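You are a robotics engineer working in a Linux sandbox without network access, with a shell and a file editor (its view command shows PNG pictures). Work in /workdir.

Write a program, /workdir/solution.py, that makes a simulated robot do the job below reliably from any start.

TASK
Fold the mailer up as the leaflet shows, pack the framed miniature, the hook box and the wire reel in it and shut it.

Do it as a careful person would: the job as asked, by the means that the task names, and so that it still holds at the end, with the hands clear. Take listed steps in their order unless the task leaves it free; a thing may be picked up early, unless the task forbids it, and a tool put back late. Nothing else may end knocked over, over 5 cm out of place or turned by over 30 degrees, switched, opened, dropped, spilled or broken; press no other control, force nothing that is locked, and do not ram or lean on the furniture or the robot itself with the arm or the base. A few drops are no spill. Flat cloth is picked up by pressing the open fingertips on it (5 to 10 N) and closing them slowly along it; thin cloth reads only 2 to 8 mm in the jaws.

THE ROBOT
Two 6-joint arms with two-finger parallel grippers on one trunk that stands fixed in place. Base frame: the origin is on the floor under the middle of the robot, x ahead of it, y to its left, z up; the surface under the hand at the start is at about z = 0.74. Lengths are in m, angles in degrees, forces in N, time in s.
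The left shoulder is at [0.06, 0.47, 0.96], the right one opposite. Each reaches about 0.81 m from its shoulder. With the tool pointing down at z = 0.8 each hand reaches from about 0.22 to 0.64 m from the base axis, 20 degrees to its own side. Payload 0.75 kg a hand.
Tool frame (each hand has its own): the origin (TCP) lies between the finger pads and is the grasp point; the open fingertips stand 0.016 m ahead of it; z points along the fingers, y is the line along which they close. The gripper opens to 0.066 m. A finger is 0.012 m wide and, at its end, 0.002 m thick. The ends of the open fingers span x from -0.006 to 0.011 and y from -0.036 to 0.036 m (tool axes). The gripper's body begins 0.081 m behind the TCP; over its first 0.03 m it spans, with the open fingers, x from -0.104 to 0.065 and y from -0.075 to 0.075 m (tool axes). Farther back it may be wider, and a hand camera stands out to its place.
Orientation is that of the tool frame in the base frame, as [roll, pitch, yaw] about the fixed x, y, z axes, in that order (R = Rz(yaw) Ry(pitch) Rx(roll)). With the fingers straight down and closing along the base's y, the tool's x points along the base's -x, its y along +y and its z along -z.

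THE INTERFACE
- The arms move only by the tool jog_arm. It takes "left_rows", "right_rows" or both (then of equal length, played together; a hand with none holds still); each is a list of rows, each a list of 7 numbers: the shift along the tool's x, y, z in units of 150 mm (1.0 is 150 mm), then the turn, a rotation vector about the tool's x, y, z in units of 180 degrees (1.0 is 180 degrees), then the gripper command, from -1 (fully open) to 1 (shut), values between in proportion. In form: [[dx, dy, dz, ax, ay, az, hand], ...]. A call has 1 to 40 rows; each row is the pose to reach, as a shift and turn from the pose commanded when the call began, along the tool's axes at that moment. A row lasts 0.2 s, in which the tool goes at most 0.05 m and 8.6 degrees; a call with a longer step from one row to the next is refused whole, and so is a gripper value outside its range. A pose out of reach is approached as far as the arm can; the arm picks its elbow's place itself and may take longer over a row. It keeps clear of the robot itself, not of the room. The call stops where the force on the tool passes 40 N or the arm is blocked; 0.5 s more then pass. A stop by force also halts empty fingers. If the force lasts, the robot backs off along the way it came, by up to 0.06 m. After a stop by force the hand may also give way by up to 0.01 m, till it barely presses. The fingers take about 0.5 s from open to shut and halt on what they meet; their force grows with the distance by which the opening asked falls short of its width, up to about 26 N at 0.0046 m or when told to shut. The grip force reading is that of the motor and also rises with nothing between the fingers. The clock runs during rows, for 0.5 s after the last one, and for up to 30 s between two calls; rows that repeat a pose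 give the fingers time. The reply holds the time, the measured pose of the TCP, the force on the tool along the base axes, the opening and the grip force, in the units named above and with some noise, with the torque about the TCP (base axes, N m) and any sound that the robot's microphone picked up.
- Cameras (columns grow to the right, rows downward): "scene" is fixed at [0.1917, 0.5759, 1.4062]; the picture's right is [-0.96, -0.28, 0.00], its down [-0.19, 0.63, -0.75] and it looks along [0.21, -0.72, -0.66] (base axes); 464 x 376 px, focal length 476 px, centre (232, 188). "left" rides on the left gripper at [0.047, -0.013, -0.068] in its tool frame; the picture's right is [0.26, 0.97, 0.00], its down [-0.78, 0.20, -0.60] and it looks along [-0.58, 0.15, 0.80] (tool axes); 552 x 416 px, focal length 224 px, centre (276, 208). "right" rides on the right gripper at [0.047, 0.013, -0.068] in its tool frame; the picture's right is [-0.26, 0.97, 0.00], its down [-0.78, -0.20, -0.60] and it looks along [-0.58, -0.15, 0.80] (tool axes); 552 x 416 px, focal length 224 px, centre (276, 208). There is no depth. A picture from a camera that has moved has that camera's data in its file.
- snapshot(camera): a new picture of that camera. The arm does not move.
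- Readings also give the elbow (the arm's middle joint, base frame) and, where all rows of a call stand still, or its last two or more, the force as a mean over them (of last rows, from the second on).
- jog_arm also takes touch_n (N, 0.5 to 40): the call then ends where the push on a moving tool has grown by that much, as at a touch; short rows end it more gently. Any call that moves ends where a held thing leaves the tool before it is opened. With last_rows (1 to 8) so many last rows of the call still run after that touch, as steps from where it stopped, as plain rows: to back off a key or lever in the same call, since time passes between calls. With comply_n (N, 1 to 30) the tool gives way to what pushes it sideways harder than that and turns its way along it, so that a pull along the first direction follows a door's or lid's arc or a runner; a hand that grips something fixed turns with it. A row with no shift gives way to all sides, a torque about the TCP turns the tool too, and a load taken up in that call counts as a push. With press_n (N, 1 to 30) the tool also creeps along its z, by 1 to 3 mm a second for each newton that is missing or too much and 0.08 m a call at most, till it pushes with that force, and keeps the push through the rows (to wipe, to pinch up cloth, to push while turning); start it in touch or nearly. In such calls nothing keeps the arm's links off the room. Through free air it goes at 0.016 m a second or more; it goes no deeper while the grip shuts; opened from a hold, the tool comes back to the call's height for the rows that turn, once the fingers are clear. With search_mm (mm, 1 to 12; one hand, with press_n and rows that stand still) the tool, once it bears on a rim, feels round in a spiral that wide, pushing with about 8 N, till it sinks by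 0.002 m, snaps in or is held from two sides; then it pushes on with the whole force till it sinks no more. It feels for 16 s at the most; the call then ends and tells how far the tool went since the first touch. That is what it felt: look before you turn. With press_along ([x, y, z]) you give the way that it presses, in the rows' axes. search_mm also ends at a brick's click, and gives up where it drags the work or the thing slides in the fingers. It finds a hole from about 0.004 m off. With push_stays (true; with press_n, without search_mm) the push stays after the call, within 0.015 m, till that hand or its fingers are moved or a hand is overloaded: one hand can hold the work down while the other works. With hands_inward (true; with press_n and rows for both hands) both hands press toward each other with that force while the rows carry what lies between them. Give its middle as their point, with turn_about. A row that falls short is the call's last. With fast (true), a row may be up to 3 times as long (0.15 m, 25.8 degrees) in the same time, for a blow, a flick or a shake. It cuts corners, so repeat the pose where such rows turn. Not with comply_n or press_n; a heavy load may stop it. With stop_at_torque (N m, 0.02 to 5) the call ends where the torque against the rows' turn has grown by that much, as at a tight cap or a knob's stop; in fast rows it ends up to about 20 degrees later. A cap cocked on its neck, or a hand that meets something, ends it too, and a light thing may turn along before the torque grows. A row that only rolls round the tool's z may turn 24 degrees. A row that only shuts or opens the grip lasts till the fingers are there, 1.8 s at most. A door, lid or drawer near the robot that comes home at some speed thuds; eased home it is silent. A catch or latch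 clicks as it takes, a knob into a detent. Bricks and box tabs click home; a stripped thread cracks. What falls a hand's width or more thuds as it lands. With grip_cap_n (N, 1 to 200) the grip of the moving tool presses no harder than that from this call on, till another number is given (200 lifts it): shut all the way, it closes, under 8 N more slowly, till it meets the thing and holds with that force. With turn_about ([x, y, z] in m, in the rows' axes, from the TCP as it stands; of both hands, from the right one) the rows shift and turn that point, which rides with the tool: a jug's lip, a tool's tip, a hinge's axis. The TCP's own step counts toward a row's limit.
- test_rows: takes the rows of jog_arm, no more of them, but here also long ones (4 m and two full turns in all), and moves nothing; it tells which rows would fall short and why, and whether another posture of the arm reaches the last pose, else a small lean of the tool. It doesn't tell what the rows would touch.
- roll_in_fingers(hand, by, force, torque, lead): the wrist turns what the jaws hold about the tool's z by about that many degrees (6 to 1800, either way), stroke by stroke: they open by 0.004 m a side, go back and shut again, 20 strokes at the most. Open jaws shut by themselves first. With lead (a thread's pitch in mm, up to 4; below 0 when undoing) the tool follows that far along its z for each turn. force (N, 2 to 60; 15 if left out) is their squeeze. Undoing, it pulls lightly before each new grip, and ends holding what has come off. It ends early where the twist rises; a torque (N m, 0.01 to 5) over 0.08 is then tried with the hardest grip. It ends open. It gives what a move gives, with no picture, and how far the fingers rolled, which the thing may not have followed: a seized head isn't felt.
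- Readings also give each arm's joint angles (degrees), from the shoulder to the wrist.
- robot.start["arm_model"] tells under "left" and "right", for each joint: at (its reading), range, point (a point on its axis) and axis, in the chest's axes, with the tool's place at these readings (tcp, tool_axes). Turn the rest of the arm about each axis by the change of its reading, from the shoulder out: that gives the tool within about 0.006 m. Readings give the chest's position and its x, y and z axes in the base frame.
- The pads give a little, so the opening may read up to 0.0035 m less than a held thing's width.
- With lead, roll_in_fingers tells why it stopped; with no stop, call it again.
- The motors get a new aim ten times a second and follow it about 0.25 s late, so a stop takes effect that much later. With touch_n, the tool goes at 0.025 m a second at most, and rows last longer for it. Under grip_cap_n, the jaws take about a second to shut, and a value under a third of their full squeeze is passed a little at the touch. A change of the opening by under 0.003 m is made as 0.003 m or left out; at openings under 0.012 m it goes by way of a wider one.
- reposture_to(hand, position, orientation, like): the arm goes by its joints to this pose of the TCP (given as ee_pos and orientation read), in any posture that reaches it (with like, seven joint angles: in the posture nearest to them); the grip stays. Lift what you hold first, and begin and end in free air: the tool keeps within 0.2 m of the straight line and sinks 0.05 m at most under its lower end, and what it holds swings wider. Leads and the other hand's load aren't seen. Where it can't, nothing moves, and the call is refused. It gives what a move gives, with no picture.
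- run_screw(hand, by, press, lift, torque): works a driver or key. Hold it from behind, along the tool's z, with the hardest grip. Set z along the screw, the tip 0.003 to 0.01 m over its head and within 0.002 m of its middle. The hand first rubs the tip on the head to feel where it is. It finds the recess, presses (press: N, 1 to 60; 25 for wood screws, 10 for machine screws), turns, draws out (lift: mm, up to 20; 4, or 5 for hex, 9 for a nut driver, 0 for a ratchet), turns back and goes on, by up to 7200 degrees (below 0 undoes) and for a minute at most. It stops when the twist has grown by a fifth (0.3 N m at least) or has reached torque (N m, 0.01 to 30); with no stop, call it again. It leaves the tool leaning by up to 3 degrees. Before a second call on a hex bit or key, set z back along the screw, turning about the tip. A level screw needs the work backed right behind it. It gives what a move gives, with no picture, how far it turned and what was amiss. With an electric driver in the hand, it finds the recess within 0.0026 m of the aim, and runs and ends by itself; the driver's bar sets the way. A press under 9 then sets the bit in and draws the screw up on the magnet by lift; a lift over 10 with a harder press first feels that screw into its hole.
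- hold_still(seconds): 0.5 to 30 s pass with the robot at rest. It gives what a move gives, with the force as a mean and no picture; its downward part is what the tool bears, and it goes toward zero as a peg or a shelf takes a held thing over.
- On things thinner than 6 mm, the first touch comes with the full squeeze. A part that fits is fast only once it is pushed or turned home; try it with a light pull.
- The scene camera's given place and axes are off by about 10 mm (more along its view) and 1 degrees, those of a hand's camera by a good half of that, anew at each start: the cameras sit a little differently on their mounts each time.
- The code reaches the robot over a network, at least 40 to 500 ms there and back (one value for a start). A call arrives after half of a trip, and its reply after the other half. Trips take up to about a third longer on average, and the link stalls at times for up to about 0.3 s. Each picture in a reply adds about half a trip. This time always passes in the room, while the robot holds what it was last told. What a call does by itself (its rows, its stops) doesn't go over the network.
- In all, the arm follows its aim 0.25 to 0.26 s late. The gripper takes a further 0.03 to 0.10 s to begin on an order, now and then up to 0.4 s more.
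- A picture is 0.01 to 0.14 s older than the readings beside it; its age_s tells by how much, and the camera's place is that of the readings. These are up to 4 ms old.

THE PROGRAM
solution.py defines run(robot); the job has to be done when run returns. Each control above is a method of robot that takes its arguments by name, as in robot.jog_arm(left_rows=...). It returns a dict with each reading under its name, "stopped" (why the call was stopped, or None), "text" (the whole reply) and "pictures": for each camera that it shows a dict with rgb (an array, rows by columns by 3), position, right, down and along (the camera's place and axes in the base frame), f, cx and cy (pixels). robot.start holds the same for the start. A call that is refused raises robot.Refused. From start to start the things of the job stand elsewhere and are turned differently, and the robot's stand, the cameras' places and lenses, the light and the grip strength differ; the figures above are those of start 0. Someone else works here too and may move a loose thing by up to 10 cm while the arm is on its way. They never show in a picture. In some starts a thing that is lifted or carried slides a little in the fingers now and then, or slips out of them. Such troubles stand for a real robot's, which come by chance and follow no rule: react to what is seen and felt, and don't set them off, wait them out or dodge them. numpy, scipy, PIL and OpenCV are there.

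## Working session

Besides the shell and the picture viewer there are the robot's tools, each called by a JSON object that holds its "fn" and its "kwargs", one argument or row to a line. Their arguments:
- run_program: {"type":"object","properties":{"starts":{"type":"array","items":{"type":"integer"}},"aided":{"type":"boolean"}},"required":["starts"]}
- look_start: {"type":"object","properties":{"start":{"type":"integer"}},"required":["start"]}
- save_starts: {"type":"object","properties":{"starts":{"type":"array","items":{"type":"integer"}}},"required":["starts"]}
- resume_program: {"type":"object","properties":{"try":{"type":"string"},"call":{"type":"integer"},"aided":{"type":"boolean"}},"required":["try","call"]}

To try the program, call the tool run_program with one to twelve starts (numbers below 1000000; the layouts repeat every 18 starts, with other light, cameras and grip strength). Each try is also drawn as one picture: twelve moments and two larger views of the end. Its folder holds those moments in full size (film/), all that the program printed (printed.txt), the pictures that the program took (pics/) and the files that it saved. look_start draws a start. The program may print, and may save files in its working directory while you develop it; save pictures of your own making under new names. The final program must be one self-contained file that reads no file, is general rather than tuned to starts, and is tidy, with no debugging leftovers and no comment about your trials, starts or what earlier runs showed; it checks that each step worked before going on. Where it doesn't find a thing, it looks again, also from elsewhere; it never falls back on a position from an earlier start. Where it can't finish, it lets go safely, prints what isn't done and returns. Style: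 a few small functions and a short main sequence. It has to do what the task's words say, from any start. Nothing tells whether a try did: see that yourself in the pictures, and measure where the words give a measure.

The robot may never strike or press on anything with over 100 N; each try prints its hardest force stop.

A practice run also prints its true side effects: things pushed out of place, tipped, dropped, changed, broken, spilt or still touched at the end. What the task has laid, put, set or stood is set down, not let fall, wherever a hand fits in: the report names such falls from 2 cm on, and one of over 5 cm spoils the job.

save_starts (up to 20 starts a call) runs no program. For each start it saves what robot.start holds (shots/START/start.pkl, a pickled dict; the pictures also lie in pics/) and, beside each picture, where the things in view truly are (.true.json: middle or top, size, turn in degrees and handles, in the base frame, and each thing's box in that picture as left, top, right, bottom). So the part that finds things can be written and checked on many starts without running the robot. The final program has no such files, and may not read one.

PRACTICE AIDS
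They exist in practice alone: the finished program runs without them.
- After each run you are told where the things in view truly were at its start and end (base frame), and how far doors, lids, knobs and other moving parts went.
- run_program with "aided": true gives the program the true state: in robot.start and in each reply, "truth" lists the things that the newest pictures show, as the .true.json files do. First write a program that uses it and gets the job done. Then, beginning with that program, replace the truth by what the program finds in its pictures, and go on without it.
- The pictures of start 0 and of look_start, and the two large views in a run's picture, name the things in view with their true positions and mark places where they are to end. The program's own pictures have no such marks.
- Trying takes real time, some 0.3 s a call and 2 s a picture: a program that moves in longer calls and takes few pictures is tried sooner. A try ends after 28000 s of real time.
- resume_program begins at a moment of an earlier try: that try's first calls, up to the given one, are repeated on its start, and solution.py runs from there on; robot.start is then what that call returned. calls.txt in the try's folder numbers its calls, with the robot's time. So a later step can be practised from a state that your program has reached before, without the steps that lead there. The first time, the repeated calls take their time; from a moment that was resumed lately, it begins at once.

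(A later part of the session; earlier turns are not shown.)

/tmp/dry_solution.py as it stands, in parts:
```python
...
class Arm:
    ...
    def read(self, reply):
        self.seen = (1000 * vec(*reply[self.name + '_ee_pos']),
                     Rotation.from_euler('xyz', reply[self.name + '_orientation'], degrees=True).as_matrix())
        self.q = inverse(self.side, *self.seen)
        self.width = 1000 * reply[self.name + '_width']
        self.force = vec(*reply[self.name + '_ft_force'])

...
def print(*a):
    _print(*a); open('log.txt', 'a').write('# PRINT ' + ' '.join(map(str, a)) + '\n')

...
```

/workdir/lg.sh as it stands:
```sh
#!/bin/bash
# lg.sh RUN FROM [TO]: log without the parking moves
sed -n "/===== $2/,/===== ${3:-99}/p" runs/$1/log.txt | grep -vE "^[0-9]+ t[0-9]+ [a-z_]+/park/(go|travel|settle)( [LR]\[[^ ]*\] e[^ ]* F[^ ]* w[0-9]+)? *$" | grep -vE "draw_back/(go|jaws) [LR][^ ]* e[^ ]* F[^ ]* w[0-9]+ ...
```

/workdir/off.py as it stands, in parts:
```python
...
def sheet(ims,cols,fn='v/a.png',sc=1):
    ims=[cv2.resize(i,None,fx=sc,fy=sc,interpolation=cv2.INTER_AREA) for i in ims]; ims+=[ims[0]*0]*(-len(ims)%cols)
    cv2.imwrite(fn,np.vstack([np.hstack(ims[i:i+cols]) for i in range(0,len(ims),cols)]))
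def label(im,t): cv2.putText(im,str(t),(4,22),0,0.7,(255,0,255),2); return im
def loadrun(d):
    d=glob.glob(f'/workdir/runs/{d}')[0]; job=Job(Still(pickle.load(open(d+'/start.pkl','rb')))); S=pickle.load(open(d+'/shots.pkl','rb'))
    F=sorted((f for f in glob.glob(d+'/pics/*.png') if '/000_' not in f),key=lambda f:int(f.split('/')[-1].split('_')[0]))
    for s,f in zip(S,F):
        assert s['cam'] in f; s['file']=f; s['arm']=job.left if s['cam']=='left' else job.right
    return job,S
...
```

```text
truly, at the start (base frame, m): mailer middle [0.412, -0.097, 0.741], turned -129.0 degrees; framed miniature middle [0.705, 0.265, 0.748], turned 75.0 degrees; mailer inside top [0.415, -0.099, 0.743], turned -129.0 degrees; hook box middle [0.404, -0.448, 0.748], turned 110.0 degrees; wire reel middle [0.568, -0.389, 0.748], turned 67.0 degrees; mailer right lid wing middle [0.473, -0.292, 0.741], turned to 0.0 degrees (shut 90.0, open 0.0); mailer right back ear middle [0.401, -0.246, 0.741], turned to 0.0 degrees (shut 90.0, open 0.0); mailer front wall middle [0.346, -0.043, 0.741], turned to 0.0 degrees (shut 90.0, open 0.0); mailer right inner wall middle [0.285, -0.256, 0.741], turned to 0.0 degrees (shut 90.0, open 0.0); mailer right wall top middle [0.306, -0.229, 0.741], turned to 0.0 degrees (shut 90.0, open 0.0); mailer right outer wall middle [0.328, -0.202, 0.741], turned to -0.0 degrees (shut 90.0, open 0.0); mailer left front ear middle [0.424, 0.053, 0.741], turned to -0.0 degrees (shut 90.0, open 0.0); mailer right front ear middle [0.269, -0.141, 0.741], turned to -0.0 degrees (shut 90.0, open 0.0); mailer lid middle [0.544, -0.202, 0.741], turned to -0.0 degrees (shut 90.0, open 0.0); mailer tuck flap middle [0.607, -0.252, 0.741], turned to -0.0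 degrees (shut 90.0, open 0.0); mailer back wall middle [0.479, -0.15, 0.741], turned to -0.0 degrees (shut 90.0, open 0.0)
truly, at the end (base frame, m): mailer middle [0.339, -0.026, 0.741], turned -74.0 degrees; framed miniature middle [0.33, 0.008, 0.751], turned 17.0 degrees; mailer inside top [0.343, -0.025, 0.743], turned -74.0 degrees; hook box middle [0.378, -0.051, 0.751], turned -75.0 degrees; wire reel middle [0.333, -0.069, 0.751], turned 101.0 degrees; mailer right lid wing middle [0.367, -0.111, 0.833], turned to 97.5 degrees (shut 90.0, open 0.0); mailer left lid wing middle [0.318, 0.061, 0.833], turned to 96.5 degrees (shut 90.0, open 0.0); mailer right wall top middle [0.367, -0.122, 0.805], turned to 78.3 degrees (shut 90.0, open 0.0); mailer left wall top middle [0.311, 0.07, 0.805], turned to 81.8 degrees (shut 90.0, open 0.0); mailer right outer wall middle [0.368, -0.126, 0.773], turned to 89.7 degrees (shut 90.0, open 0.0); mailer left outer wall middle [0.311, 0.073, 0.773], turned to 89.6 degrees (shut 90.0, open 0.0); mailer right inner wall middle [0.366, -0.119, 0.775], turned to 100.9 degrees (shut 90.0, open 0.0); mailer left inner wall middle [0.313, 0.066, 0.775], turned to 97.4 degrees (shut 90.0, open 0.0); mailer tuck flap middle [0.304, -0.036, 0.885], turned to 61.5 degrees (shut 90.0, open 0.0); mailer lid middle [0.361, -0.02, 0.847], turned to 36.0 degrees (shut 90.0, open 0.0); mailer front wall middle [0.287, -0.041, 0.773], turned to 89.9 degrees (shut 90.0, open 0.0)
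truly, parts that move: mailer right lid wing turns from 90 (shut) to 0 (open) degrees: 0 at the start, 0 to 166.3 on the way, 97.5 at the end; mailer right back ear turns from 90 (shut) to 0 (open) degrees: 0 at the start, 0 to 159.3 on the way, 89.5 at the end; mailer front wall turns from 90 (shut) to 0 (open) degrees: 0 at the start, 0 to 140.9 on the way, 89.9 at the end; mailer right inner wall turns from 90 (shut) to 0 (open) degrees: 0 at the start, 0 to 110.5 on the way, 100.9 at the end; mailer right wall top turns from 90 (shut) to 0 (open) degrees: 0 at the start, 0 to 86.8 on the way, 78.3 at the end; mailer right outer wall turns from 90 (shut) to 0 (open) degrees: -0 at the start, -0.1 to 90.5 on the way, 89.7 at the end; mailer left front ear turns from 90 (shut) to 0 (open) degrees: -0 at the start, -12.4 to 150.9 on the way, 89.5 at the end; mailer right front ear turns from 90 (shut) to 0 (open) degrees: -0 at the start, -12.4 to 155.4 on the way, 89.5 at the end
the right arm does not reach
10 TROUBLE the left hand has lost its hold
the right arm does not reach
the right arm does not reach
the right arm does not reach
10 TROUBLE the lid panel is not bent far enough
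the right arm does not reach
the right arm does not reach
the right arm does not reach
10 TROUBLE the lid panel is not bent far enough

start 253: the program ran to its end; ended at 1511 s after 767 calls; force stops 0; side effects: none; picture: runs/076_start253/film.png
truly, at the start (base frame, m): mailer middle [0.355, -0.106, 0.741], turned -110.0 degrees; framed miniature middle [0.609, 0.253, 0.748], turned 102.0 degrees; mailer inside top [0.359, -0.108, 0.743], turned -110.0 degrees; hook box middle [0.546, -0.343, 0.748], turned 56.0 degrees; wire reel middle [0.325, -0.419, 0.748], turned 32.0 degrees; mailer right back ear middle [0.393, -0.251, 0.741], turned to 0.0 degrees (shut 90.0, open 0.0); mailer right inner wall middle [0.287, -0.299, 0.741], turned to 0.0 degrees (shut 90.0, open 0.0); mailer right wall top middle [0.298, -0.266, 0.741], turned to 0.0 degrees (shut 90.0, open 0.0); mailer right lid wing middle [0.476, -0.272, 0.741], turned to 0.0 degrees (shut 90.0, open 0.0); mailer right outer wall middle [0.31, -0.234, 0.741], turned to -0.0 degrees (shut 90.0, open 0.0); mailer left front ear middle [0.318, 0.038, 0.741], turned to -0.0 degrees (shut 90.0, open 0.0); mailer right front ear middle [0.234, -0.195, 0.741], turned to -0.0 degrees (shut 90.0, open 0.0); mailer back wall middle [0.436, -0.135, 0.741], turned to -0.0 degrees (shut 90.0, open 0.0); mailer lid middle [0.515, -0.164, 0.741], turned to -0.0 degrees (shut 90.0, open 0.0); mailer front wall middle [0.275, -0.078, 0.741], turned to -0.0 degrees (shut 90.0, open 0.0); mailer left outer wall middle [0.401, 0.021, 0.741], turned to -0.0 degrees (shut 90.0, open 0.0)
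truly, at the end (base frame, m): mailer middle [0.369, -0.018, 0.741], turned -90.0 degrees; framed miniature middle [0.377, 0.018, 0.751], turned 180.0 degrees; mailer inside top [0.373, -0.018, 0.743], turned -90.0 degrees; hook box middle [0.4, -0.054, 0.751], turned 90.0 degrees; wire reel middle [0.351, -0.056, 0.751], turned 52.0 degrees; mailer right wall top middle [0.368, -0.118, 0.805], turned to 84.0 degrees (shut 90.0, open 0.0); mailer left wall top middle [0.369, 0.082, 0.805], turned to 84.1 degrees (shut 90.0, open 0.0); mailer right outer wall middle [0.368, -0.122, 0.773], turned to 89.6 degrees (shut 90.0, open 0.0); mailer left outer wall middle [0.369, 0.085, 0.773], turned to 89.6 degrees (shut 90.0, open 0.0); mailer right inner wall middle [0.368, -0.115, 0.774], turned to 95.4 degrees (shut 90.0, open 0.0); mailer left inner wall middle [0.369, 0.078, 0.774], turned to 95.2 degrees (shut 90.0, open 0.0); mailer right lid wing middle [0.369, -0.106, 0.779], turned to 100.0 degrees (shut 90.0, open 0.0); mailer left lid wing middle [0.37, 0.071, 0.779], turned to 97.4 degrees (shut 90.0, open 0.0); mailer lid middle [0.369, -0.018, 0.802], turned to 91.5 degrees (shut 90.0, open 0.0); mailer front wall middle [0.314, -0.018, 0.773], turned to 89.3 degrees (shut 90.0, open 0.0); mailer tuck flap middle [0.317, -0.018, 0.772], turned to 88.1 degrees (shut 90.0, open 0.0)
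truly, parts that move: mailer right back ear turns from 90 (shut) to 0 (open) degrees: 0 at the start, 0 to 155.2 on the way, 89.5 at the end; mailer right inner wall turns from 90 (shut) to 0 (open) degrees: 0 at the start, -0.1 to 110.1 on the way, 95.4 at the end; mailer right wall top turns from 90 (shut) to 0 (open) degrees: 0 at the start, -0.1 to 90.6 on the way, 84 at the end; mailer right lid wing turns from 90 (shut) to 0 (open) degrees: 0 at the start, 0 to 170 on the way, 100 at the end; mailer right outer wall turns from 90 (shut) to 0 (open) degrees: -0 at the start, -0.1 to 90.5 on the way, 89.6 at the end; mailer left front ear turns from 90 (shut) to 0 (open) degrees: -0 at the start, -14.3 to 152.8 on the way, 89.5 at the end; mailer right front ear turns from 90 (shut) to 0 (open) degrees: -0 at the start, -14.3 to 156.7 on the way, 89.5 at the end; mailer back wall turns from 90 (shut) to 0 (open) degrees: -0 at the start, -0 to 92.5 on the way, 91 at the end

start 255: the program ran to its end; ended at 2075 s after 901 calls; force stops 2, the hardest at 40 N; side effects: none; picture: runs/076_start255/film.png
truly, at the start (base frame, m): mailer middle [0.351, -0.139, 0.741], turned -87.0 degrees; framed miniature middle [0.48, 0.224, 0.748], turned 70.0 degrees; mailer inside top [0.355, -0.139, 0.743], turned -87.0 degrees; hook box middle [0.345, -0.463, 0.748], turned 5.0 degrees; wire reel middle [0.267, -0.407, 0.748], turned 126.0 degrees; mailer left front ear middle [0.261, -0.019, 0.741], turned to -0.0 degrees (shut 90.0, open 0.0); mailer left outer wall middle [0.345, -0.004, 0.741], turned to -0.0 degrees (shut 90.0, open 0.0); mailer left wall top middle [0.343, 0.031, 0.741], turned to 0.0 degrees (shut 90.0, open 0.0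); mailer left inner wall middle [0.341, 0.065, 0.741], turned to 0.0 degrees (shut 90.0, open 0.0); mailer front wall middle [0.266, -0.143, 0.741], turned to 0.0 degrees (shut 90.0, open 0.0); mailer left back ear middle [0.429, -0.011, 0.741], turned to 0.0 degrees (shut 90.0, open 0.0); mailer back wall middle [0.436, -0.135, 0.741], turned to -0.0 degrees (shut 90.0, open 0.0); mailer right inner wall middle [0.36, -0.343, 0.741], turned to 0.0 degrees (shut 90.0, open 0.0); mailer left lid wing middle [0.515, -0.016, 0.741], turned to 0.0 degrees (shut 90.0, open 0.0); mailer right wall top middle [0.359, -0.309, 0.741], turned to 0.0 degrees (shut 90.0, open 0.0); mailer right front ear middle [0.273, -0.267, 0.741], turned to -0.0 degrees (shut 90.0, open 0.0)
truly, at the end (base frame, m): mailer middle [0.355, -0.049, 0.741], turned -104.0 degrees; framed miniature middle [0.357, -0.012, 0.751], turned 167.0 degrees; mailer inside top [0.359, -0.05, 0.743], turned -104.0 degrees; hook box middle [0.373, -0.089, 0.751], turned 76.0 degrees; wire reel middle [0.317, -0.078, 0.751], turned -122.0 degrees; mailer right lid wing middle [0.33, -0.136, 0.815], turned to 93.9 degrees (shut 90.0, open 0.0); mailer right wall top middle [0.331, -0.146, 0.805], turned to 80.4 degrees (shut 90.0, open 0.0); mailer left lid wing middle [0.373, 0.037, 0.815], turned to 99.4 degrees (shut 90.0, open 0.0); mailer left wall top middle [0.38, 0.048, 0.805], turned to 79.6 degrees (shut 90.0, open 0.0); mailer right outer wall middle [0.33, -0.149, 0.773], turned to 89.6 degrees (shut 90.0, open 0.0); mailer left outer wall middle [0.381, 0.051, 0.773], turned to 89.7 degrees (shut 90.0, open 0.0); mailer right inner wall middle [0.332, -0.142, 0.775], turned to 98.8 degrees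 (shut 90.0, open 0.0); mailer left inner wall middle [0.379, 0.045, 0.775], turned to 99.6 degrees (shut 90.0, open 0.0); mailer tuck flap middle [0.296, -0.034, 0.87], turned to 22.0 degrees (shut 90.0, open 0.0); mailer lid middle [0.365, -0.051, 0.834], turned to 54.4 degrees (shut 90.0, open 0.0); mailer front wall middle [0.303, -0.036, 0.773], turned to 90.6 degrees (shut 90.0, open 0.0)
truly, parts that move: mailer left front ear turns from 90 (shut) to 0 (open) degrees: -0 at the start, -11.2 to 153 on the way, 89.5 at the end; mailer left outer wall turns from 90 (shut) to 0 (open) degrees: -0 at the start, -0.1 to 91.3 on the way, 89.7 at the end; mailer left wall top turns from 90 (shut) to 0 (open) degrees: 0 at the start, 0 to 88.2 on the way, 79.6 at the end; mailer left inner wall turns from 90 (shut) to 0 (open) degrees: 0 at the start, 0 to 110.3 on the way, 99.6 at the end; mailer front wall turns from 90 (shut) to 0 (open) degrees: 0 at the start, 0 to 140.3 on the way, 90.6 at the end; mailer left back ear turns from 90 (shut) to 0 (open) degrees: 0 at the start, 0 to 159.2 on the way, 89.6 at the end; mailer back wall turns from 90 (shut) to 0 (open) degrees: -0 at the start, -0 to 91.2 on the way, 91.2 at the end; mailer right inner wall turns from 90 (shut) to 0 (open) degrees: 0 at the start, 0 to 104.2 on the way, 98.8 at the end
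the right arm was stopped: stopped in row 21 (right hand): the force on the tool passed its limit at 40 N (the readings are from after the stop); the commanded pose is now the measured one
the right arm was stopped: stopped in row 22 (right hand): the force on the tool passed its limit at 40 N (the readings are from after the stop); the commanded pose is now the measured one
10 TROUBLE the lid panel is not bent far enough
10 TROUBLE the left hand has lost its hold
10 TROUBLE the left hand has lost its hold

start 256: the program ran to its end; ended at 1520 s after 769 calls; force stops 0; side effects: none; picture: runs/076_start256/film.png
truly, at the start (base frame, m): mailer middle [0.361, -0.108, 0.741], turned -70.0 degrees; framed miniature middle [0.476, 0.288, 0.748], turned 160.0 degrees; mailer inside top [0.365, -0.106, 0.743], turned -70.0 degrees; hook box middle [0.583, -0.372, 0.748], turned 49.0 degrees; wire reel middle [0.451, -0.389, 0.748], turned 88.0 degrees; mailer left outer wall middle [0.314, 0.019, 0.741], turned to -0.0 degrees (shut 90.0, open 0.0); mailer left wall top middle [0.302, 0.052, 0.741], turned to 0.0 degrees (shut 90.0, open 0.0); mailer left front ear middle [0.239, -0.021, 0.741], turned to -0.0 degrees (shut 90.0, open 0.0); mailer left inner wall middle [0.29, 0.084, 0.741], turned to 0.0 degrees (shut 90.0, open 0.0); mailer left back ear middle [0.397, 0.038, 0.741], turned to 0.0 degrees (shut 90.0, open 0.0); mailer front wall middle [0.281, -0.137, 0.741], turned to -0.0 degrees (shut 90.0, open 0.0); mailer back wall middle [0.441, -0.078, 0.741], turned to -0.0 degrees (shut 90.0, open 0.0); mailer left lid wing middle [0.48, 0.059, 0.741], turned to 0.0 degrees (shut 90.0, open 0.0); mailer lid middle [0.52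, -0.049, 0.741], turned to -0.0 degrees (shut 90.0, open 0.0); mailer right wall top middle [0.42, -0.267, 0.741], turned to 0.0 degrees (shut 90.0, open 0.0); mailer right inner wall middle [0.432, -0.299, 0.741], turned to 0.0 degrees (shut 90.0, open 0.0)
truly, at the end (base frame, m): mailer middle [0.36, -0.013, 0.741], turned -94.0 degrees; framed miniature middle [0.363, 0.019, 0.751], turned -2.0 degrees; mailer inside top [0.364, -0.013, 0.743], turned -94.0 degrees; hook box middle [0.388, -0.052, 0.751], turned 87.0 degrees; wire reel middle [0.34, -0.054, 0.751], turned 107.0 degrees; mailer right wall top middle [0.354, -0.113, 0.805], turned to 80.9 degrees (shut 90.0, open 0.0); mailer left wall top middle [0.367, 0.087, 0.805], turned to 80.9 degrees (shut 90.0, open 0.0); mailer right outer wall middle [0.354, -0.117, 0.773], turned to 89.6 degrees (shut 90.0, open 0.0); mailer left outer wall middle [0.367, 0.09, 0.773], turned to 89.6 degrees (shut 90.0, open 0.0); mailer right inner wall middle [0.354, -0.109, 0.775], turned to 98.3 degrees (shut 90.0, open 0.0); mailer left inner wall middle [0.366, 0.083, 0.775], turned to 98.3 degrees (shut 90.0, open 0.0); mailer right lid wing middle [0.356, -0.102, 0.779], turned to 97.2 degrees (shut 90.0, open 0.0); mailer left lid wing middle [0.367, 0.075, 0.779], turned to 97.7 degrees (shut 90.0, open 0.0); mailer right back ear middle [0.384, -0.115, 0.771], turned to 89.5 degrees (shut 90.0, open 0.0); mailer lid middle [0.361, -0.013, 0.802], turned to 91.5 degrees (shut 90.0, open 0.0); mailer front wall middle [0.306, -0.01, 0.773], turned to 89.4 degrees (shut 90.0, open 0.0)
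truly, parts that move: mailer left outer wall turns from 90 (shut) to 0 (open) degrees: -0 at the start, -0.1 to 90.4 on the way, 89.6 at the end; mailer left wall top turns from 90 (shut) to 0 (open) degrees: 0 at the start, 0 to 90.1 on the way, 80.9 at the end; mailer left front ear turns from 90 (shut) to 0 (open) degrees: -0 at the start, -18.1 to 153.2 on the way, 89.5 at the end; mailer left inner wall turns from 90 (shut) to 0 (open) degrees: 0 at the start, -0.1 to 110.8 on the way, 98.3 at the end; mailer left back ear turns from 90 (shut) to 0 (open) degrees: 0 at the start, 0 to 154.3 on the way, 89.5 at the end; mailer front wall turns from 90 (shut) to 0 (open) degrees: -0 at the start, -0 to 143.1 on the way, 89.4 at the end; mailer back wall turns from 90 (shut) to 0 (open) degrees: -0 at the start, -0 to 91.1 on the way, 91 at the end; mailer left lid wing turns from 90 (shut) to 0 (open) degrees: 0 at the start, 0 to 166.1 on the way, 97.7 at the end
```

```bash
cd /workdir; for n in 162 245 248 255; do echo "=== $n"; W=200 ./lg.sh 076_start$n 10 | grep -v "more_views/snap *$" | head -34; done
```

```text
=== 162
# ===== 10 shut the lid
# look err [ 0.5 -1.  -0.1] Rw 89/96 Lw 87/98 
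715 hold_wall_edge/go L[1,106,75] e[1,0,-1] F[-3,3,2] w66 
716 hold_wall_edge/go L[1,104,66] e[1,1,0] F[3,1,15] w66 
# look err [-0.  -0.2  0.1] Lw 88/98 tuck 66/57 Rw 89/96 
720 tip_lid/go R[81,-14,145] e[-1,1,0] F[1,2,1] w0 
721 tip_lid/go R[-21,-15,100] e[1,0,-1] F[1,2,2] w0 lid=11 back=91 M[-72,1,-13,1,0] F[-58,31,168,11,0] H[-47,-42,-104,11,0] W[-96,-35,81,11,0]
722 tip_lid/wait R[-22,-15,99] e[1,0,-2] F[1,0,2] w0 
723 tip_lid/go R[28,-15,215] e[1,1,0] F[0,0,-3] w0 lid=8
# look err [ 0.6 -0.2  0.5] Lw 88/98 back 82/91 tuck 66/56 lid 23/8 Rw 89/96 
# PRINT 10 TROUBLE the left hand has lost its hold
738 draw_back/go L[53,116,66] e[0,0,0] F[0,-1,-4] w66 M[4,-2,0,1,0] H[36,-39,-91,11,0] W[-13,-42,94,11,0]
# look err [ 0.8 -2.1  0.3] Rw 89/96 Lw 88/98 
751 hold_wall_edge/go L[0,107,75] e[0,0,-1] F[-3,3,2] w66 
752 hold_wall_edge/go L[0,104,65] e[0,1,-1] F[4,1,12] w66 
# look err [ 1.1 -1.6  0.6] Lw 88/98 lid 22/8 back 82/91 Rw 89/96 tuck 66/56 
756 tip_lid/go R[81,-14,144] e[0,1,-1] F[1,2,1] w0 
757 tip_lid/go R[-13,-14,104] e[9,1,3] F[4,1,4] w0 lid=25 tuck=55 M[-46,-1,-1,2,0] F[-39,31,179,11,0] H[-15,-40,-92,12,0] W[-65,-42,92,11,0]
758 tip_lid/wait R[-14,-15,103] e[9,0,2] F[4,2,4] w0 
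759 tip_lid/go R[28,-14,215] e[1,1,0] F[-1,0,-3] w0 lid=12 M[-47,-3,0,1,0] F[-41,30,180,11,0]
# PRINT 10 TROUBLE the mailer is not in sight
774 draw_back/go L[0,103,65] e[-1,1,-1] F[-1,-1,-3] w66 W[-65,-44,93,11,0]
# PRINT 10 TROUBLE the mailer is not in sight
=== 245
# ===== 10 shut the lid
# look err [ 0.6 -0.7  0. ] Lw 85/97 
709 hold_wall_edge/go L[0,109,74] e[0,3,-2] F[-4,4,2] w66 
710 hold_wall_edge/go L[0,105,64] e[0,1,-2] F[2,0,14] w66 
# look err [-0.5 -1.   0.3] Lw 85/97 tuck 69/56 
714 tip_lid/go R[80,-16,142] e[-2,-1,-3] F[0,0,3] w0 
715 tip_lid/go R[-20,-16,100] e[3,-1,-1] F[2,0,2] w0 back=91 lid=12 M[-73,-3,-11,1,0] F[-63,31,169,11,0] H[-49,-48,79,11,0] W[-98,-40,-21,11,0]
716 tip_lid/wait R[-21,-16,98] e[1,-1,-3] F[1,1,2] w0 
717 tip_lid/go R[28,-16,214] e[2,-1,-1] F[0,1,-2] w0 lid=8 M[-76,-2,-10,1,0] F[-67,32,170,11,0] H[-52,-47,80,11,0] W[-101,-40,-20,11,0]
# look err [-0.7 -1.1 -0.6] Lw 85/97 tuck 69/55 
# PRINT 10 TROUBLE the left hand has lost its hold
# look err [ 0.2 -1.  -0.6] Lw 85/97 
745 hold_wall_edge/go L[-2,109,73] e[-2,2,-3] F[-3,2,2] w66 
746 hold_wall_edge/go L[-2,106,63] e[-2,3,-3] F[0,3,13] w66 
# look err [-0.9 -1.6 -0.3] Lw 85/97 tuck 69/55 
750 tip_lid/go R[82,-17,142] e[1,-2,-3] F[-1,2,2] w0 
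751 tip_lid/go R[-17,-16,103] e[5,-1,2] F[3,2,3] w0 lid=61
752 tip_lid/wait R[-18,-16,102] e[5,-1,1] F[3,1,3] w0 
753 tip_lid/go R[27,-15,214] e[0,0,-1] F[1,0,-3] w0 lid=36
# look err [-0.4 -0.7  0.2] Lw 85/97 tuck 68/55 
# look err [-0.4 -0.9  0.3] Lw 85/97 tuck 68/55 
771 shut_lid/go R[-26,-16,136] e[1,-1,-1] F[0,0,2] w55 lid=40
772 shut_lid/go R[-22,-15,117] e[-7,0,0] F[-2,0,4] w35 lid=50 tuck=99 M[5,-4,4,1,0] F[7,31,184,11,0] H[41,-42,94,11,0] W[-9,-48,-6,12,0]
773 shut_lid/go R[-32,-14,100] e[2,1,18] F[-1,-5,4] w35 !right hand out of reach, approached as far as the arm can: row 8 (row 8: the arm would meet the robot's body; short by 0.006 m and 3.0 degrees)
774 fall_short/settle tuck=96
# PRINT the right arm does not reach
775 draw_back/go R[-35,-13,101] e[-3,1,1] F[-1,1,0] w38 tuck=92
777 draw_back/go R[-86,-29,141] e[1,0,0] F[0,0,-4] w38 lid=36 tuck=57
# look err [-0.9 -1.8 -0.8] Lw 85/97 
793 shut_lid/go R[-27,-15,139] e[0,0,1] F[1,1,2] w55 lid=40
794 shut_lid/go R[-20,-15,118] e[-5,0,0] F[-3,-1,5] w35 lid=49 tuck=99 M[7,-4,5,1,0] F[8,31,185,11,0] H[43,-41,95,11,0] W[-7,-47,-5,12,0]
795 shut_lid/go R[-30,-14,102] e[3,1,19] F[-2,-1,4] w35 !right hand out of reach, approached as far as the arm can: row 8 (row 8: the arm would meet the robot's body; short by 0.008 m and 4.0 degrees)
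796 fall_short/settle 
# PRINT the right arm does not reach
=== 248
# ===== 10 shut the lid
# look err [ 0.1 -0.5 -0.4] Lw 88/97 
765 hold_wall_edge/go L[0,108,75] e[0,1,-1] F[-2,2,1] w66 
766 hold_wall_edge/go L[-1,105,63] e[-1,1,-3] F[2,0,10] w66 
# look err [ 0.8 -0.5 -0. ] Lw 88/97 tuck 70/56 
770 tip_lid/go R[80,-15,141] e[-2,0,-4] F[1,1,2] w0 
771 tip_lid/go R[-20,-16,100] e[2,-1,0] F[1,1,4] w0 lid=10 back=91 M[-77,4,-12,1,0] F[-69,38,-11,11,0] H[-53,-37,-102,11,0] W[-102,-32,74,11,0]
772 tip_lid/wait R[-21,-17,99] e[1,-2,-1] F[1,0,3] w0 
773 tip_lid/go R[27,-15,213] e[0,0,-2] F[0,0,-3] w0 lid=4 M[-82,6,-10,1,0] F[-74,40,-9,11,0] H[-56,-34,-100,11,0] W[-105,-31,76,11,0]
# look err [ 0.9  0.2 -0.1] Lw 88/97 tuck 69/56 
# PRINT 10 TROUBLE the left hand has lost its hold
788 draw_back/go L[58,112,66] e[-1,-2,0] F[0,-1,-2] w66 M[-3,1,1,1,0] F[-1,36,2,11,0] H[30,-34,-89,11,0] W[-17,-40,87,11,0]
# look err [ 0.8 -0.3 -0.1] Lw 88/97 Rbe 84/90 
801 hold_wall_edge/go L[0,107,75] e[0,0,-1] F[-3,2,2] w66 
802 hold_wall_edge/go L[-1,105,63] e[-1,1,-3] F[2,0,12] w66 
# look err [ 0.4  0.9 -0.8] Lw 88/97 tuck 69/56 
806 tip_lid/go R[82,-15,142] e[1,0,-2] F[-1,2,2] w0 
807 tip_lid/go R[-17,-15,101] e[6,0,0] F[2,1,4] w0 lid=63
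808 tip_lid/wait R[-17,-15,100] e[5,0,-1] F[3,1,3] w0 
809 tip_lid/go R[27,-14,215] e[0,1,0] F[-1,-1,-2] w0 lid=37
# look err [ 1.4  1.3 -0.5] Lw 88/97 tuck 69/55 
# look err [ 1.2  0.5 -0.4] Lw 88/97 tuck 69/55 
826 shut_lid/travel R[-28,-15,196] e[-1,0,-1] F[-3,-5,-1] w55 F[-3,37,2,11,0]
827 shut_lid/go R[-27,-15,136] e[1,0,-1] F[0,1,2] w55 lid=41
828 shut_lid/go R[-25,-15,117] e[-10,0,-1] F[-2,-1,4] w35 lid=51 tuck=100 M[0,1,3,1,0] F[0,36,4,11,0] H[35,-33,-87,11,0] W[-13,-40,89,11,0]
829 shut_lid/go R[-33,-13,101] e[0,2,19] F[-2,-4,5] w35 !right hand out of reach, approached as far as the arm can: row 8 (row 8: the arm would meet the robot's body; short by 0.007 m and 3.0 degrees)
830 fall_short/settle 
# PRINT the right arm does not reach
831 draw_back/go R[-35,-12,101] e[-2,1,0] F[-1,0,1] w38 tuck=98
833 draw_back/go R[-88,-28,141] e[0,0,0] F[1,1,-3] w38 lid=37 tuck=58
# look err [ 1.5  1.5 -0.3] Lw 88/97 
849 shut_lid/go R[-28,-15,138] e[0,0,1] F[0,1,4] w55 lid=40
850 shut_lid/go R[-21,-14,118] e[-6,1,0] F[-2,-1,4] w35 lid=49 tuck=101 M[4,0,5,1,0] F[2,35,6,11,0] H[40,-33,-85,11,0] W[-8,-42,91,11,0]
851 shut_lid/go R[-31,-14,101] e[2,1,19] F[-2,0,3] w35 !right hand out of reach, approached as far as the arm can: row 7 (row 7: the arm would meet the robot's body; short by 0.004 m and 2.0 degrees) 
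=== 255
# ===== 10 shut the lid
# look err [-0.1 -0.9  0.1] 
700 hold_wall_edge/go L[-1,108,73] e[-1,2,-3] F[-3,3,1] w66 
701 hold_wall_edge/go L[-1,105,65] e[-1,2,-1] F[-1,4,16] w66 
# look err [-0.5 -0.6  0.4] tuck 69/55 
705 tip_lid/go R[81,-16,141] e[0,-1,-4] F[1,1,1] w0 
706 tip_lid/go R[-17,-18,101] e[5,-3,0] F[1,-1,4] w0 lid=65 F[-3,36,181,11,0]
707 tip_lid/wait R[-18,-18,99] e[5,-3,-2] F[1,0,2] w0 
708 tip_lid/go R[27,-14,212] e[1,1,-3] F[0,0,-3] w0 back=91 lid=38
713 more_views/travel R[0,-230,175] e[1,0,0] F[-4,-1,0] w66 W[-27,-37,-108,11,0]
717 park/travel R[-55,-200,174] e[0,0,-1] F[2,2,-1] w66 H[26,-34,90,11,0]
# look err [0.6 0.  0.8] tuck 69/55 
# look err [ 0.1 -0.6  0.8] tuck 69/55 
726 shut_lid/go R[-31,-14,133] e[-1,1,-2] F[1,0,3] w55 lid=46
727 shut_lid/go R[-23,-13,112] e[-7,2,-3] F[-2,-1,4] w34 lid=55 tuck=100 M[2,0,3,1,0] F[1,34,-176,11,0] H[34,-33,93,11,0] W[-18,-39,-105,12,0]
728 shut_lid/go R[-32,-10,100] e[2,5,18] F[-2,-5,19] w41 front=91 lid=58 tuck=103 M[4,-1,4,1,0] H[36,-34,94,11,0] W[-16,-40,-104,11,0]
729 shut_lid/go R[-26,-11,139] e[37,4,68] F[0,0,8] w66 !stopped in row 21 (right hand): the force on the tool passed its limit at 40 N (the readings are from after the stop); the commanded pose is now
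730 recover/go L[0,105,64] e[-1,1,-3] F[2,2,14] w66 F[3,34,-175,11,0]
# PRINT the right arm was stopped: stopped in row 21 (right hand): the force on the tool passed its limit at 40 N (the readings are from after the stop); the commanded pose is now the measured one
733 draw_back/go R[-27,-31,197] e[-7,0,-9] F[-1,1,-3] w66 lid=40
# look err [0.1 0.1 0. ] 
750 shut_lid/go R[-33,-15,133] e[-1,0,1] F[1,0,3] w55 lid=46
751 shut_lid/go R[-22,-15,113] e[-4,0,-1] F[-3,-1,3] w35 lid=54 tuck=102 M[4,-1,5,1,0] F[2,34,-174,11,0] H[36,-33,95,11,0] W[-16,-40,-103,12,0]
752 shut_lid/go R[-31,-10,101] e[2,5,18] F[-5,-6,19] w41 lid=58
753 shut_lid/go R[-43,-9,125] e[20,6,53] F[-2,0,-1] w66 !stopped in row 22 (right hand): the force on the tool passed its limit at 40 N (the readings are from after the stop); the commanded pose is no
754 recover/go L[0,109,63] e[1,3,-4] F[2,5,15] w66 lid=56 tuck=28
# PRINT the right arm was stopped: stopped in row 22 (right hand): the force on the tool passed its limit at 40 N (the readings are from after the stop); the commanded pose is now the measured one
757 draw_back/go R[-27,-30,198] e[8,-4,6] F[0,1,-2] w66 lid=41
# look err [0.  0.5 0.3] 
774 shut_lid/go R[-34,-14,129] e[-1,1,-1] F[1,1,2] w55 lid=52 tuck=33
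775 shut_lid/go R[-23,-14,111] e[-4,1,-1] F[-4,-1,4] w35 lid=74 tuck=31 M[3,-1,3,1,0] F[0,33,-176,11,0] H[34,-33,93,11,0] W[-19,-40,-106,11,0]
776 shut_lid/go R[-34,-13,88] e[0,2,6] F[-1,-1,7] w37 lid=88 tuck=24
777 shut_lid/go R[-60,-14,78] e[2,1,6] F[0,1,13] w65 tuck=19 M[2,-3,2,1,0] F[-7,32,-177,11,0] H[28,-36,93,11,0] W[-27,-42,-106,11,0]
778 shut_lid/wait tuck=15
```

```bash
cd /workdir && for n in 167 178 179 189 193 241 253 256; do echo "=== $n"; W=200 ./lg.sh 076_start$n 10 | grep -E "hold_wall_edge/go|tip_lid/wait|shut_lid/wait|PRINT|draw_back/go L|M\[" | cut -c1-150; done
```

```text
=== 167
701 hold_wall_edge/go L[-1,108,73] e[-1,1,-3] F[-4,3,2] w66 
702 hold_wall_edge/go L[0,104,64] e[0,1,-2] F[1,2,15] w66 
708 tip_lid/wait R[-20,-17,100] e[3,-2,-1] F[1,-1,3] w0 
728 shut_lid/go R[-21,-13,115] e[-7,2,-3] F[-4,-1,4] w35 back=88 lid=50 tuck=108 M[3,1,2,1,0] F[1,35,-177,11,0] H[34,-34,-88,11,0] W[-11,-40,118,12,0]
=== 178
799 hold_wall_edge/go L[1,107,75] e[1,1,-1] F[-2,3,1] w66 
800 hold_wall_edge/go L[1,105,65] e[1,1,-1] F[2,1,13] w66 
806 tip_lid/wait R[-19,-18,100] e[3,-3,0] F[2,-1,3] w0 
827 shut_lid/go R[-19,-14,116] e[-5,1,-1] F[-2,0,3] w35 lid=50 tuck=104 M[1,4,5,2,0] F[7,39,4,11,0] H[36,-31,-85,11,0] W[-9,-38,-141,12,0]
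# PRINT the right arm was stopped: stopped in row 22 (right hand): the force on the tool passed its limit at 40 N (the readings are from after the sto
851 shut_lid/go R[-19,-14,117] e[-5,1,-1] F[-1,-1,4] w35 lid=47 tuck=109 M[-2,4,3,1,0] F[6,40,2,11,0] H[32,-32,-87,11,0] W[-12,-37,-143,12,0]
875 draw_back/go L[7,157,116] e[-2,1,-2] F[3,-3,-2] w66 Ri=97
=== 179
744 hold_wall_edge/go L[-1,108,73] e[-1,2,-3] F[-3,4,2] w66 
745 hold_wall_edge/go L[0,105,65] e[0,1,-1] F[1,2,14] w66 
751 tip_lid/wait R[-19,-17,99] e[3,-2,-1] F[1,-1,3] w0 
771 shut_lid/go R[-20,-14,115] e[-5,1,-2] F[-2,-3,4] w35 back=89 lid=50 tuck=107 M[0,-1,2,1,0] F[3,33,2,11,0] H[27,-35,-88,11,0] W[-15,-41,-56,12,0]
=== 189
711 hold_wall_edge/go L[0,107,74] e[0,1,-2] F[-3,2,2] w66 
712 hold_wall_edge/go L[-1,104,64] e[-1,1,-2] F[3,2,15] w66 
718 tip_lid/wait R[-19,-16,100] e[3,-1,0] F[1,0,3] w0 
738 shut_lid/go R[-20,-13,117] e[-6,2,-1] F[-2,-1,5] w35 lid=48 tuck=110 M[6,3,2,1,0] F[12,40,-178,11,0] H[40,-31,92,11,0] W[-7,-37,-110,12,0]
=== 193
720 hold_wall_edge/go L[-1,107,75] e[-1,1,-1] F[-3,3,1] w66 
721 hold_wall_edge/go L[-1,104,64] e[-1,1,-2] F[0,2,14] w66 
727 tip_lid/wait R[-19,-16,101] e[4,-1,0] F[2,0,3] w0 
747 shut_lid/go R[-21,-13,115] e[-6,2,-2] F[-3,-1,4] w35 lid=51 tuck=104 M[-2,-1,3,1,0] F[0,35,-178,11,0] H[32,-36,93,11,0] W[-18,-41,-73,12,0]
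=== 241
705 hold_wall_edge/go L[0,108,74] e[0,2,-2] F[-3,3,2] w66 
706 hold_wall_edge/go L[0,105,64] e[0,1,-2] F[1,2,13] w66 
712 tip_lid/wait R[-20,-17,101] e[3,-2,1] F[2,0,3] w0 M[-2,1,0,1,0]
732 shut_lid/go R[-20,-13,117] e[-6,2,-1] F[-3,0,4] w35 lid=48 tuck=110 M[2,-1,1,1,0] F[2,33,-178,11,0] H[31,-36,-88,11,0] W[-12,-41,31,11,0]
=== 253
709 hold_wall_edge/go L[0,107,73] e[0,0,-3] F[-3,3,2] w66 
710 hold_wall_edge/go L[0,105,64] e[0,1,-2] F[3,2,16] w66 
715 tip_lid/go R[-18,-17,102] e[4,-2,1] F[1,0,5] w0 lid=61 M[-7,0,-3,1,0] F[3,35,177,11,0] H[22,-37,87,12,0] W[-26,-38,50,11,0]
716 tip_lid/wait R[-19,-17,101] e[3,-2,0] F[1,1,3] w0 
745 more_views/travel R[1,-231,176] e[1,-1,1] F[-3,-1,0] w66 M[0,1,2,1,0]
=== 256
712 hold_wall_edge/go L[1,106,76] e[1,0,0] F[-3,3,3] w66 
713 hold_wall_edge/go L[-1,103,65] e[-1,-1,-1] F[1,2,14] w66 
718 tip_lid/go R[-18,-15,104] e[4,0,3] F[1,-1,5] w0 lid=56 M[-10,2,-5,1,0] F[-7,34,-3,11,0] H[18,-38,86,12,0] W[-30,-39,106,11,0]
719 tip_lid/wait R[-19,-15,103] e[3,0,2] F[1,0,4] w0 
739 shut_lid/go R[-25,-13,119] e[-10,2,1] F[-4,-1,5] w35 lid=48 tuck=105 M[5,7,2,1,0] F[4,39,4,11,0] H[37,-29,93,11,0] W[-12,-36,112,11,0]
```

```bash
cd /workdir && export OMP_NUM_THREADS=1 && cat > v/s1.py <<'E'
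exec(open('/workdir/off.py').read())
ims=[]
for r,a,b in (('076_start162',713,737),('076_start245',707,731),('076_start255',698,722)):
    job,S=loadrun(r); ss=[s for s in S if a<=s['n']<=b]; print([(s['n'],s['cam']) for s in ss])
    for s in ss[:4]: ims.append(label(cv2.imread(s['file']),f"{r[-3:]} {s['n']}"))
sheet(ims,4,sc=.9)
E
python3 v/s1.py; ls runs/076_start162 runs/076_start162/film; sed -n 712,724p runs/076_start162/calls.txt | cut -c1-300
```

```text
[(713, 'left'), (718, 'right'), (727, 'right'), (730, 'right'), (735, 'right')]
[(707, 'left'), (712, 'right'), (721, 'right'), (724, 'right'), (729, 'right')]
[(698, 'left'), (703, 'right'), (712, 'right'), (715, 'right'), (720, 'right')]
runs/076_start162:
calls.txt
film
film.png
log.txt
pics
printed.txt
shots.pkl
solution.py
stage1.pkl
stage10.pkl
stage2.pkl
stage3.pkl
stage4.pkl
stage5.pkl
stage6.pkl
stage7.pkl
stage8.pkl
stage9.pkl
stage99.pkl
start.pkl

runs/076_start162/film:
00_0s.png
01_54s.png
02_99s.png
03_175s.png
04_244s.png
05_381s.png
06_526s.png
07_765s.png
08_894s.png
09_1104s.png
10_1290s.png
11_1566s.png
712 1387.5 s hold_still
713 1387.6 s snapshot
714 1392.1 s jog_arm
715 1393.7 s jog_arm
716 1395.9 s jog_arm
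717 1397.0 s hold_still
718 1397.1 s snapshot
719 1401.5 s jog_arm
720 1403.4 s jog_arm
721 1407.7 s jog_arm
722 1413.2 s hold_still
723 1416.7 s jog_arm
724 1417.7 s jog_arm
```

View /workdir/v/a.png

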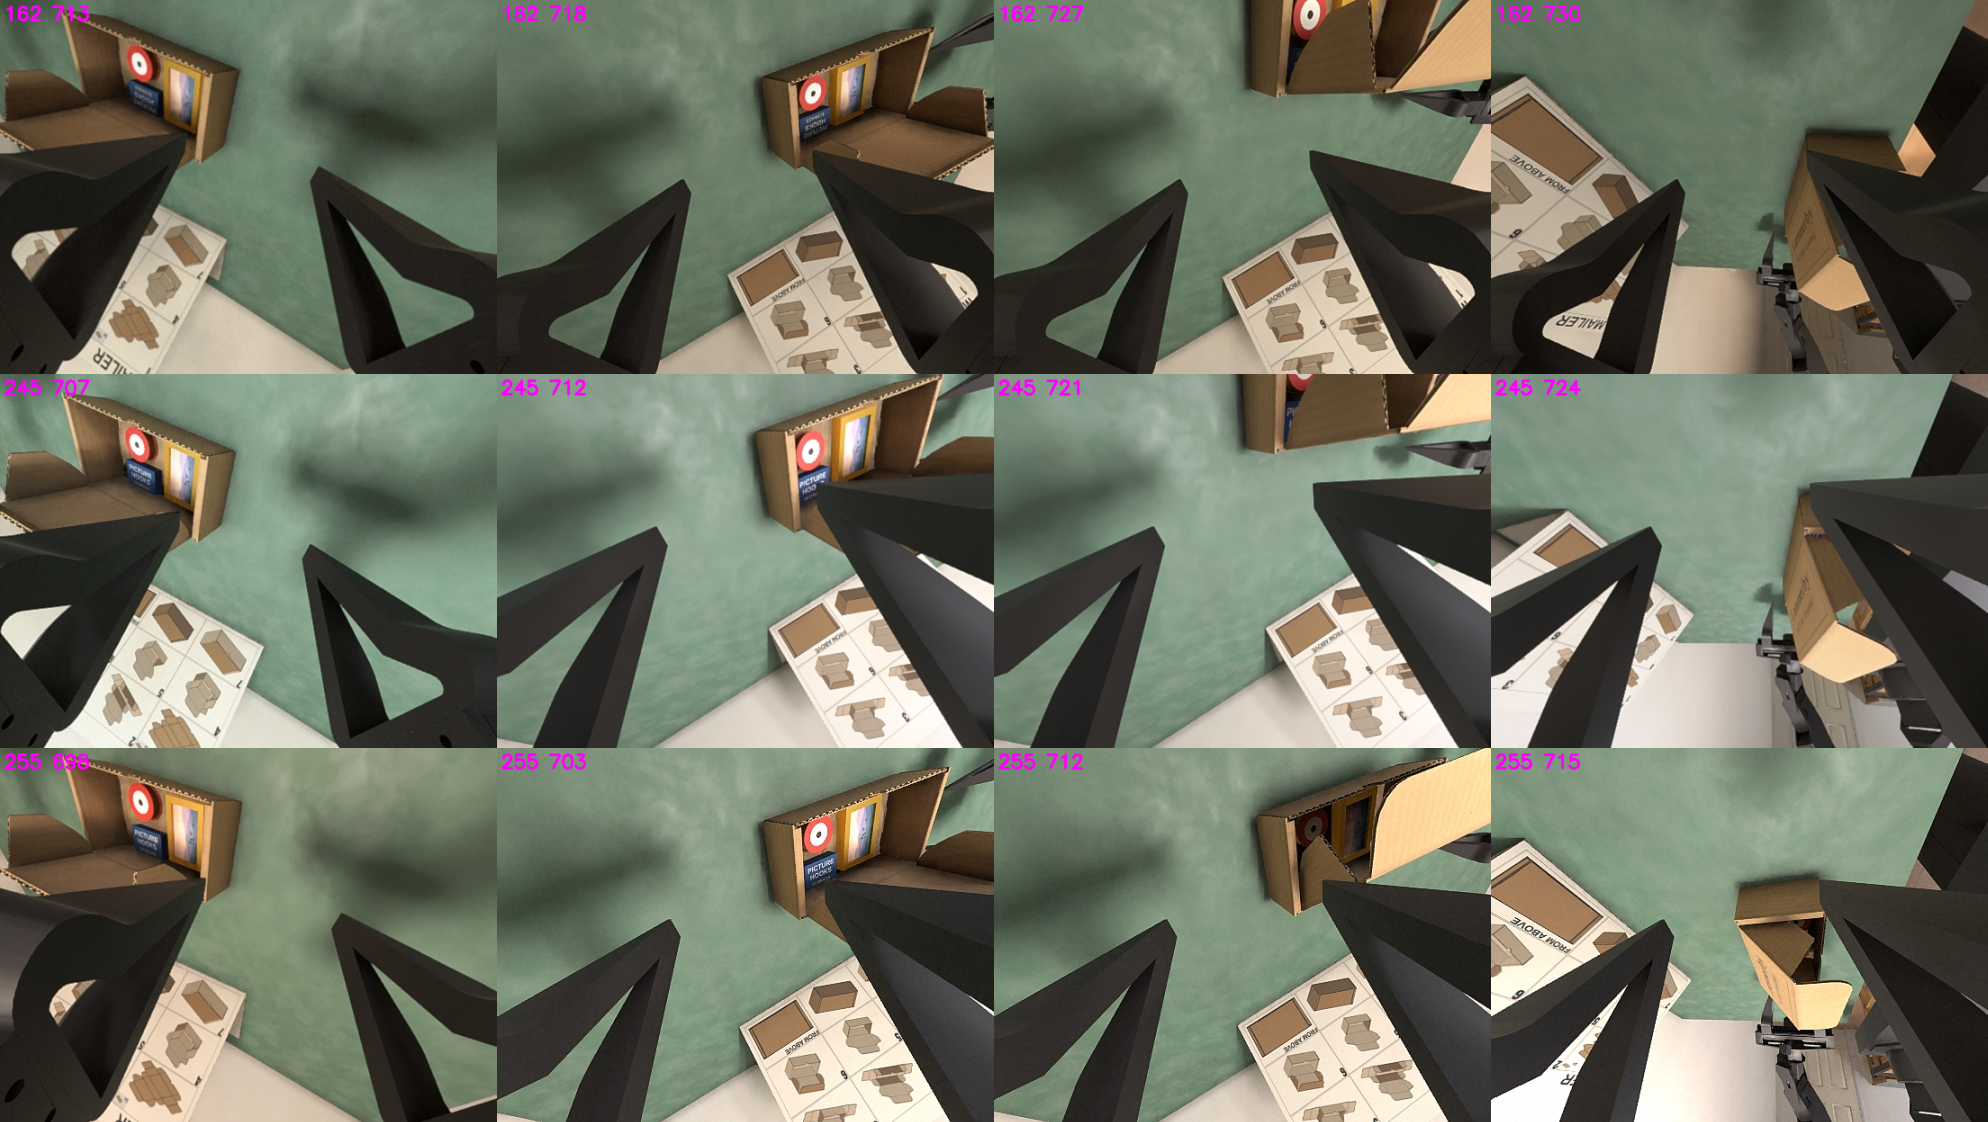

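```bash
cd /workdir && for r in runs/07[45]_start*; do echo $(basename $r) "| tip" $(grep -E "tip_lid/go" $r/log.txt | sed -n 2p | grep -oE "(lid=[0-9]+| e\[[^ ]*| M\[[^ ]*)") "| sq" $(grep -E "shut_lid/go" $r/log.txt | sed -n 2p | grep -oE "(lid=[0-9]+|tuck=[0-9]+| e\[[^ ]*| M\[[^ ]*|w[0-9]+)") "| in" $(grep -E "shut_lid/go" $r/log.txt | sed -n 3p | grep -oE "(lid=[0-9]+|tuck=[0-9]+| e\[[^ ]*| F\[[^ ]* w| M\[[^ ]*)") "| L" $(grep -E "shut_lid/wait" $r/log.txt | head -1| grep -oE " L\[[^ ]*") $(sed -n '/===== 10/,$p' $r/log.txt | grep -oE " Lt=[0-9]+" | tail -2); done
```

```text
074_start160 | tip e[5,-3,0] lid=62 | sq e[-7,2,-2] w35 lid=48 tuck=111 | in e[-5,3,0] F[-1,2,4] w lid=68 tuck=108 | L L[2,99,68] Lt=84 Lt=84
074_start161 | tip e[4,-2,-1] lid=64 | sq e[-6,3,-1] w35 lid=48 tuck=110 | in e[-5,3,-1] F[-1,1,3] w lid=69 tuck=107 M[-3,1,0,1,0] | L L[2,96,67] Lt=86 Lt=85
074_start162 | tip e[4,-2,1] lid=62 | sq e[-7,4,-1] w35 lid=49 tuck=108 | in e[-4,4,0] F[-3,0,4] w lid=69 tuck=103 | L L[2,98,66] Lt=83 Lt=84
074_start163 | tip e[3,-1,1] lid=62 M[-5,3,-2,1,0] | sq e[-7,3,-1] w35 lid=49 tuck=109 | in e[-5,4,1] F[-2,2,2] w lid=68 tuck=105 | L L[1,98,68] Lt=82
074_start164 | tip e[5,-2,0] lid=63 M[2,-4,-1,1,0] | sq e[-7,3,-2] w35 lid=48 tuck=112 | in e[-6,2,-1] F[-1,1,3] w lid=70 tuck=108 | L L[1,98,67] Lt=81
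074_start165 | tip e[4,-1,3] lid=63 | sq e[-8,3,0] w35 lid=50 tuck=108 | in e[-6,3,1] F[-2,2,3] w lid=70 tuck=104 | L L[0,99,68] Lt=80
074_start167 | tip e[4,-2,1] lid=64 | sq e[-8,3,-2] w35 lid=48 tuck=110 | in e[-7,3,0] F[-2,1,4] w lid=69 tuck=104 | L L[1,97,66] Lt=80 Lt=80
074_start170 | tip e[4,-1,4] lid=60 M[-2,7,0,1,0] | sq e[-7,3,-1] w35 lid=47 tuck=111 | in e[-2,3,7] F[-2,0,4] w lid=63 tuck=109 | L L[2,99,67] Lt=87 Lt=88
074_start172 | tip e[3,0,3] lid=61 M[-6,2,-1,1,0] | sq e[-7,5,1] w35 tuck=112 lid=47 M[-3,3,1,1,0] | in e[-6,5,2] F[-1,1,4] w tuck=107 lid=68 | L L[0,99,66] Lt=89 Lt=89
074_start174 | tip e[4,-1,2] lid=61 M[-1,0,-2,1,0] | sq e[-8,5,0] w35 lid=47 tuck=111 | in e[-6,5,0] F[-2,1,5] w lid=68 tuck=107 | L L[0,98,66] Lt=82 Lt=82
074_start175 | tip e[4,0,2] lid=62 | sq e[-8,4,-2] w35 lid=50 tuck=107 | in e[-5,4,0] F[-1,2,3] w lid=68 tuck=104 | L L[1,98,68] Lt=78
074_start177 | tip e[4,-1,2] lid=63 M[2,-1,-2,1,0] | sq e[-8,2,-2] w35 lid=50 tuck=107 | in e[-5,4,2] F[-1,2,4] w lid=69 tuck=103 | L L[0,99,68] Lt=80
075_start162 | tip e[5,0,2] lid=61 M[2,-1,-1,1,0] | sq e[-8,3,0] w35 lid=49 tuck=106 | in e[-5,4,2] F[-2,1,4] w lid=68 tuck=103 | L L[0,98,66] Lt=94 Lt=92
075_start167 | tip e[3,-2,0] lid=64 | sq e[-9,4,-2] w35 lid=49 tuck=108 | in e[-7,4,0] F[-2,2,3] w lid=69 tuck=103 | L L[1,97,66] Lt=92 Lt=92
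075_start174 | tip e[4,0,3] lid=60 M[-1,0,-1,1,0] | sq e[-8,4,0] w35 lid=48 tuck=110 | in e[-6,4,2] F[-2,2,4] w lid=68 tuck=106 | L L[-2,95,65] Lt=93 Lt=94
075_start178 | tip e[20,-5,11] lid=28 M[-30,6,-12,1,0] | sq | in | L Lt=95 Lt=93
075_start179 | tip e[5,-1,3] lid=62 | sq e[-6,2,1] w35 lid=48 tuck=110 | in e[-5,3,2] F[-2,0,4] w lid=68 tuck=105 | L L[0,98,66] Lt=94 Lt=93
075_start184 | tip e[4,-1,2] lid=61 M[0,4,-1,1,0] | sq e[-7,3,-1] w35 lid=47 tuck=111 | in e[-6,3,-1] F[-1,-1,3] w lid=69 tuck=105 | L L[-1,99,67] Lt=82
075_start186 | tip e[4,-1,3] lid=61 M[-5,1,-1,1,0] | sq e[-6,3,0] w34 lid=48 tuck=110 | in e[-5,4,1] F[-1,2,2] w lid=68 tuck=105 | L L[1,98,67] Lt=85 Lt=86
075_start187 | tip e[5,-2,2] lid=63 | sq e[-6,2,-2] w35 lid=50 tuck=108 | in e[-4,3,3] F[-1,1,5] w lid=67 tuck=104 | L L[2,98,68] Lt=82 Lt=83
075_start189 | tip e[5,-2,1] lid=62 M[1,4,0,1,0] | sq e[-8,3,-1] w35 lid=47 tuck=113 | in e[-6,3,1] F[-2,1,3] w lid=69 tuck=110 | L L[1,98,66] Lt=95 Lt=94
075_start191 | tip e[4,-2,1] lid=62 | sq e[-8,2,-2] w35 lid=49 tuck=109 | in e[-6,4,-1] F[-1,1,4] w lid=69 tuck=105 | L L[1,98,67] Lt=84 Lt=85
075_start193 | tip e[4,-1,0] lid=64 | sq e[-8,4,-1] w35 lid=50 tuck=108 | in e[-5,4,0] F[-1,2,5] w lid=69 tuck=105 | L L[-1,97,66] Lt=95 Lt=93
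075_start194 | tip e[5,-1,2] lid=62 | sq e[-7,4,0] w35 lid=48 tuck=110 | in e[-6,4,1] F[-1,0,4] w lid=68 tuck=105 | L L[2,96,66] Lt=89 Lt=89
```

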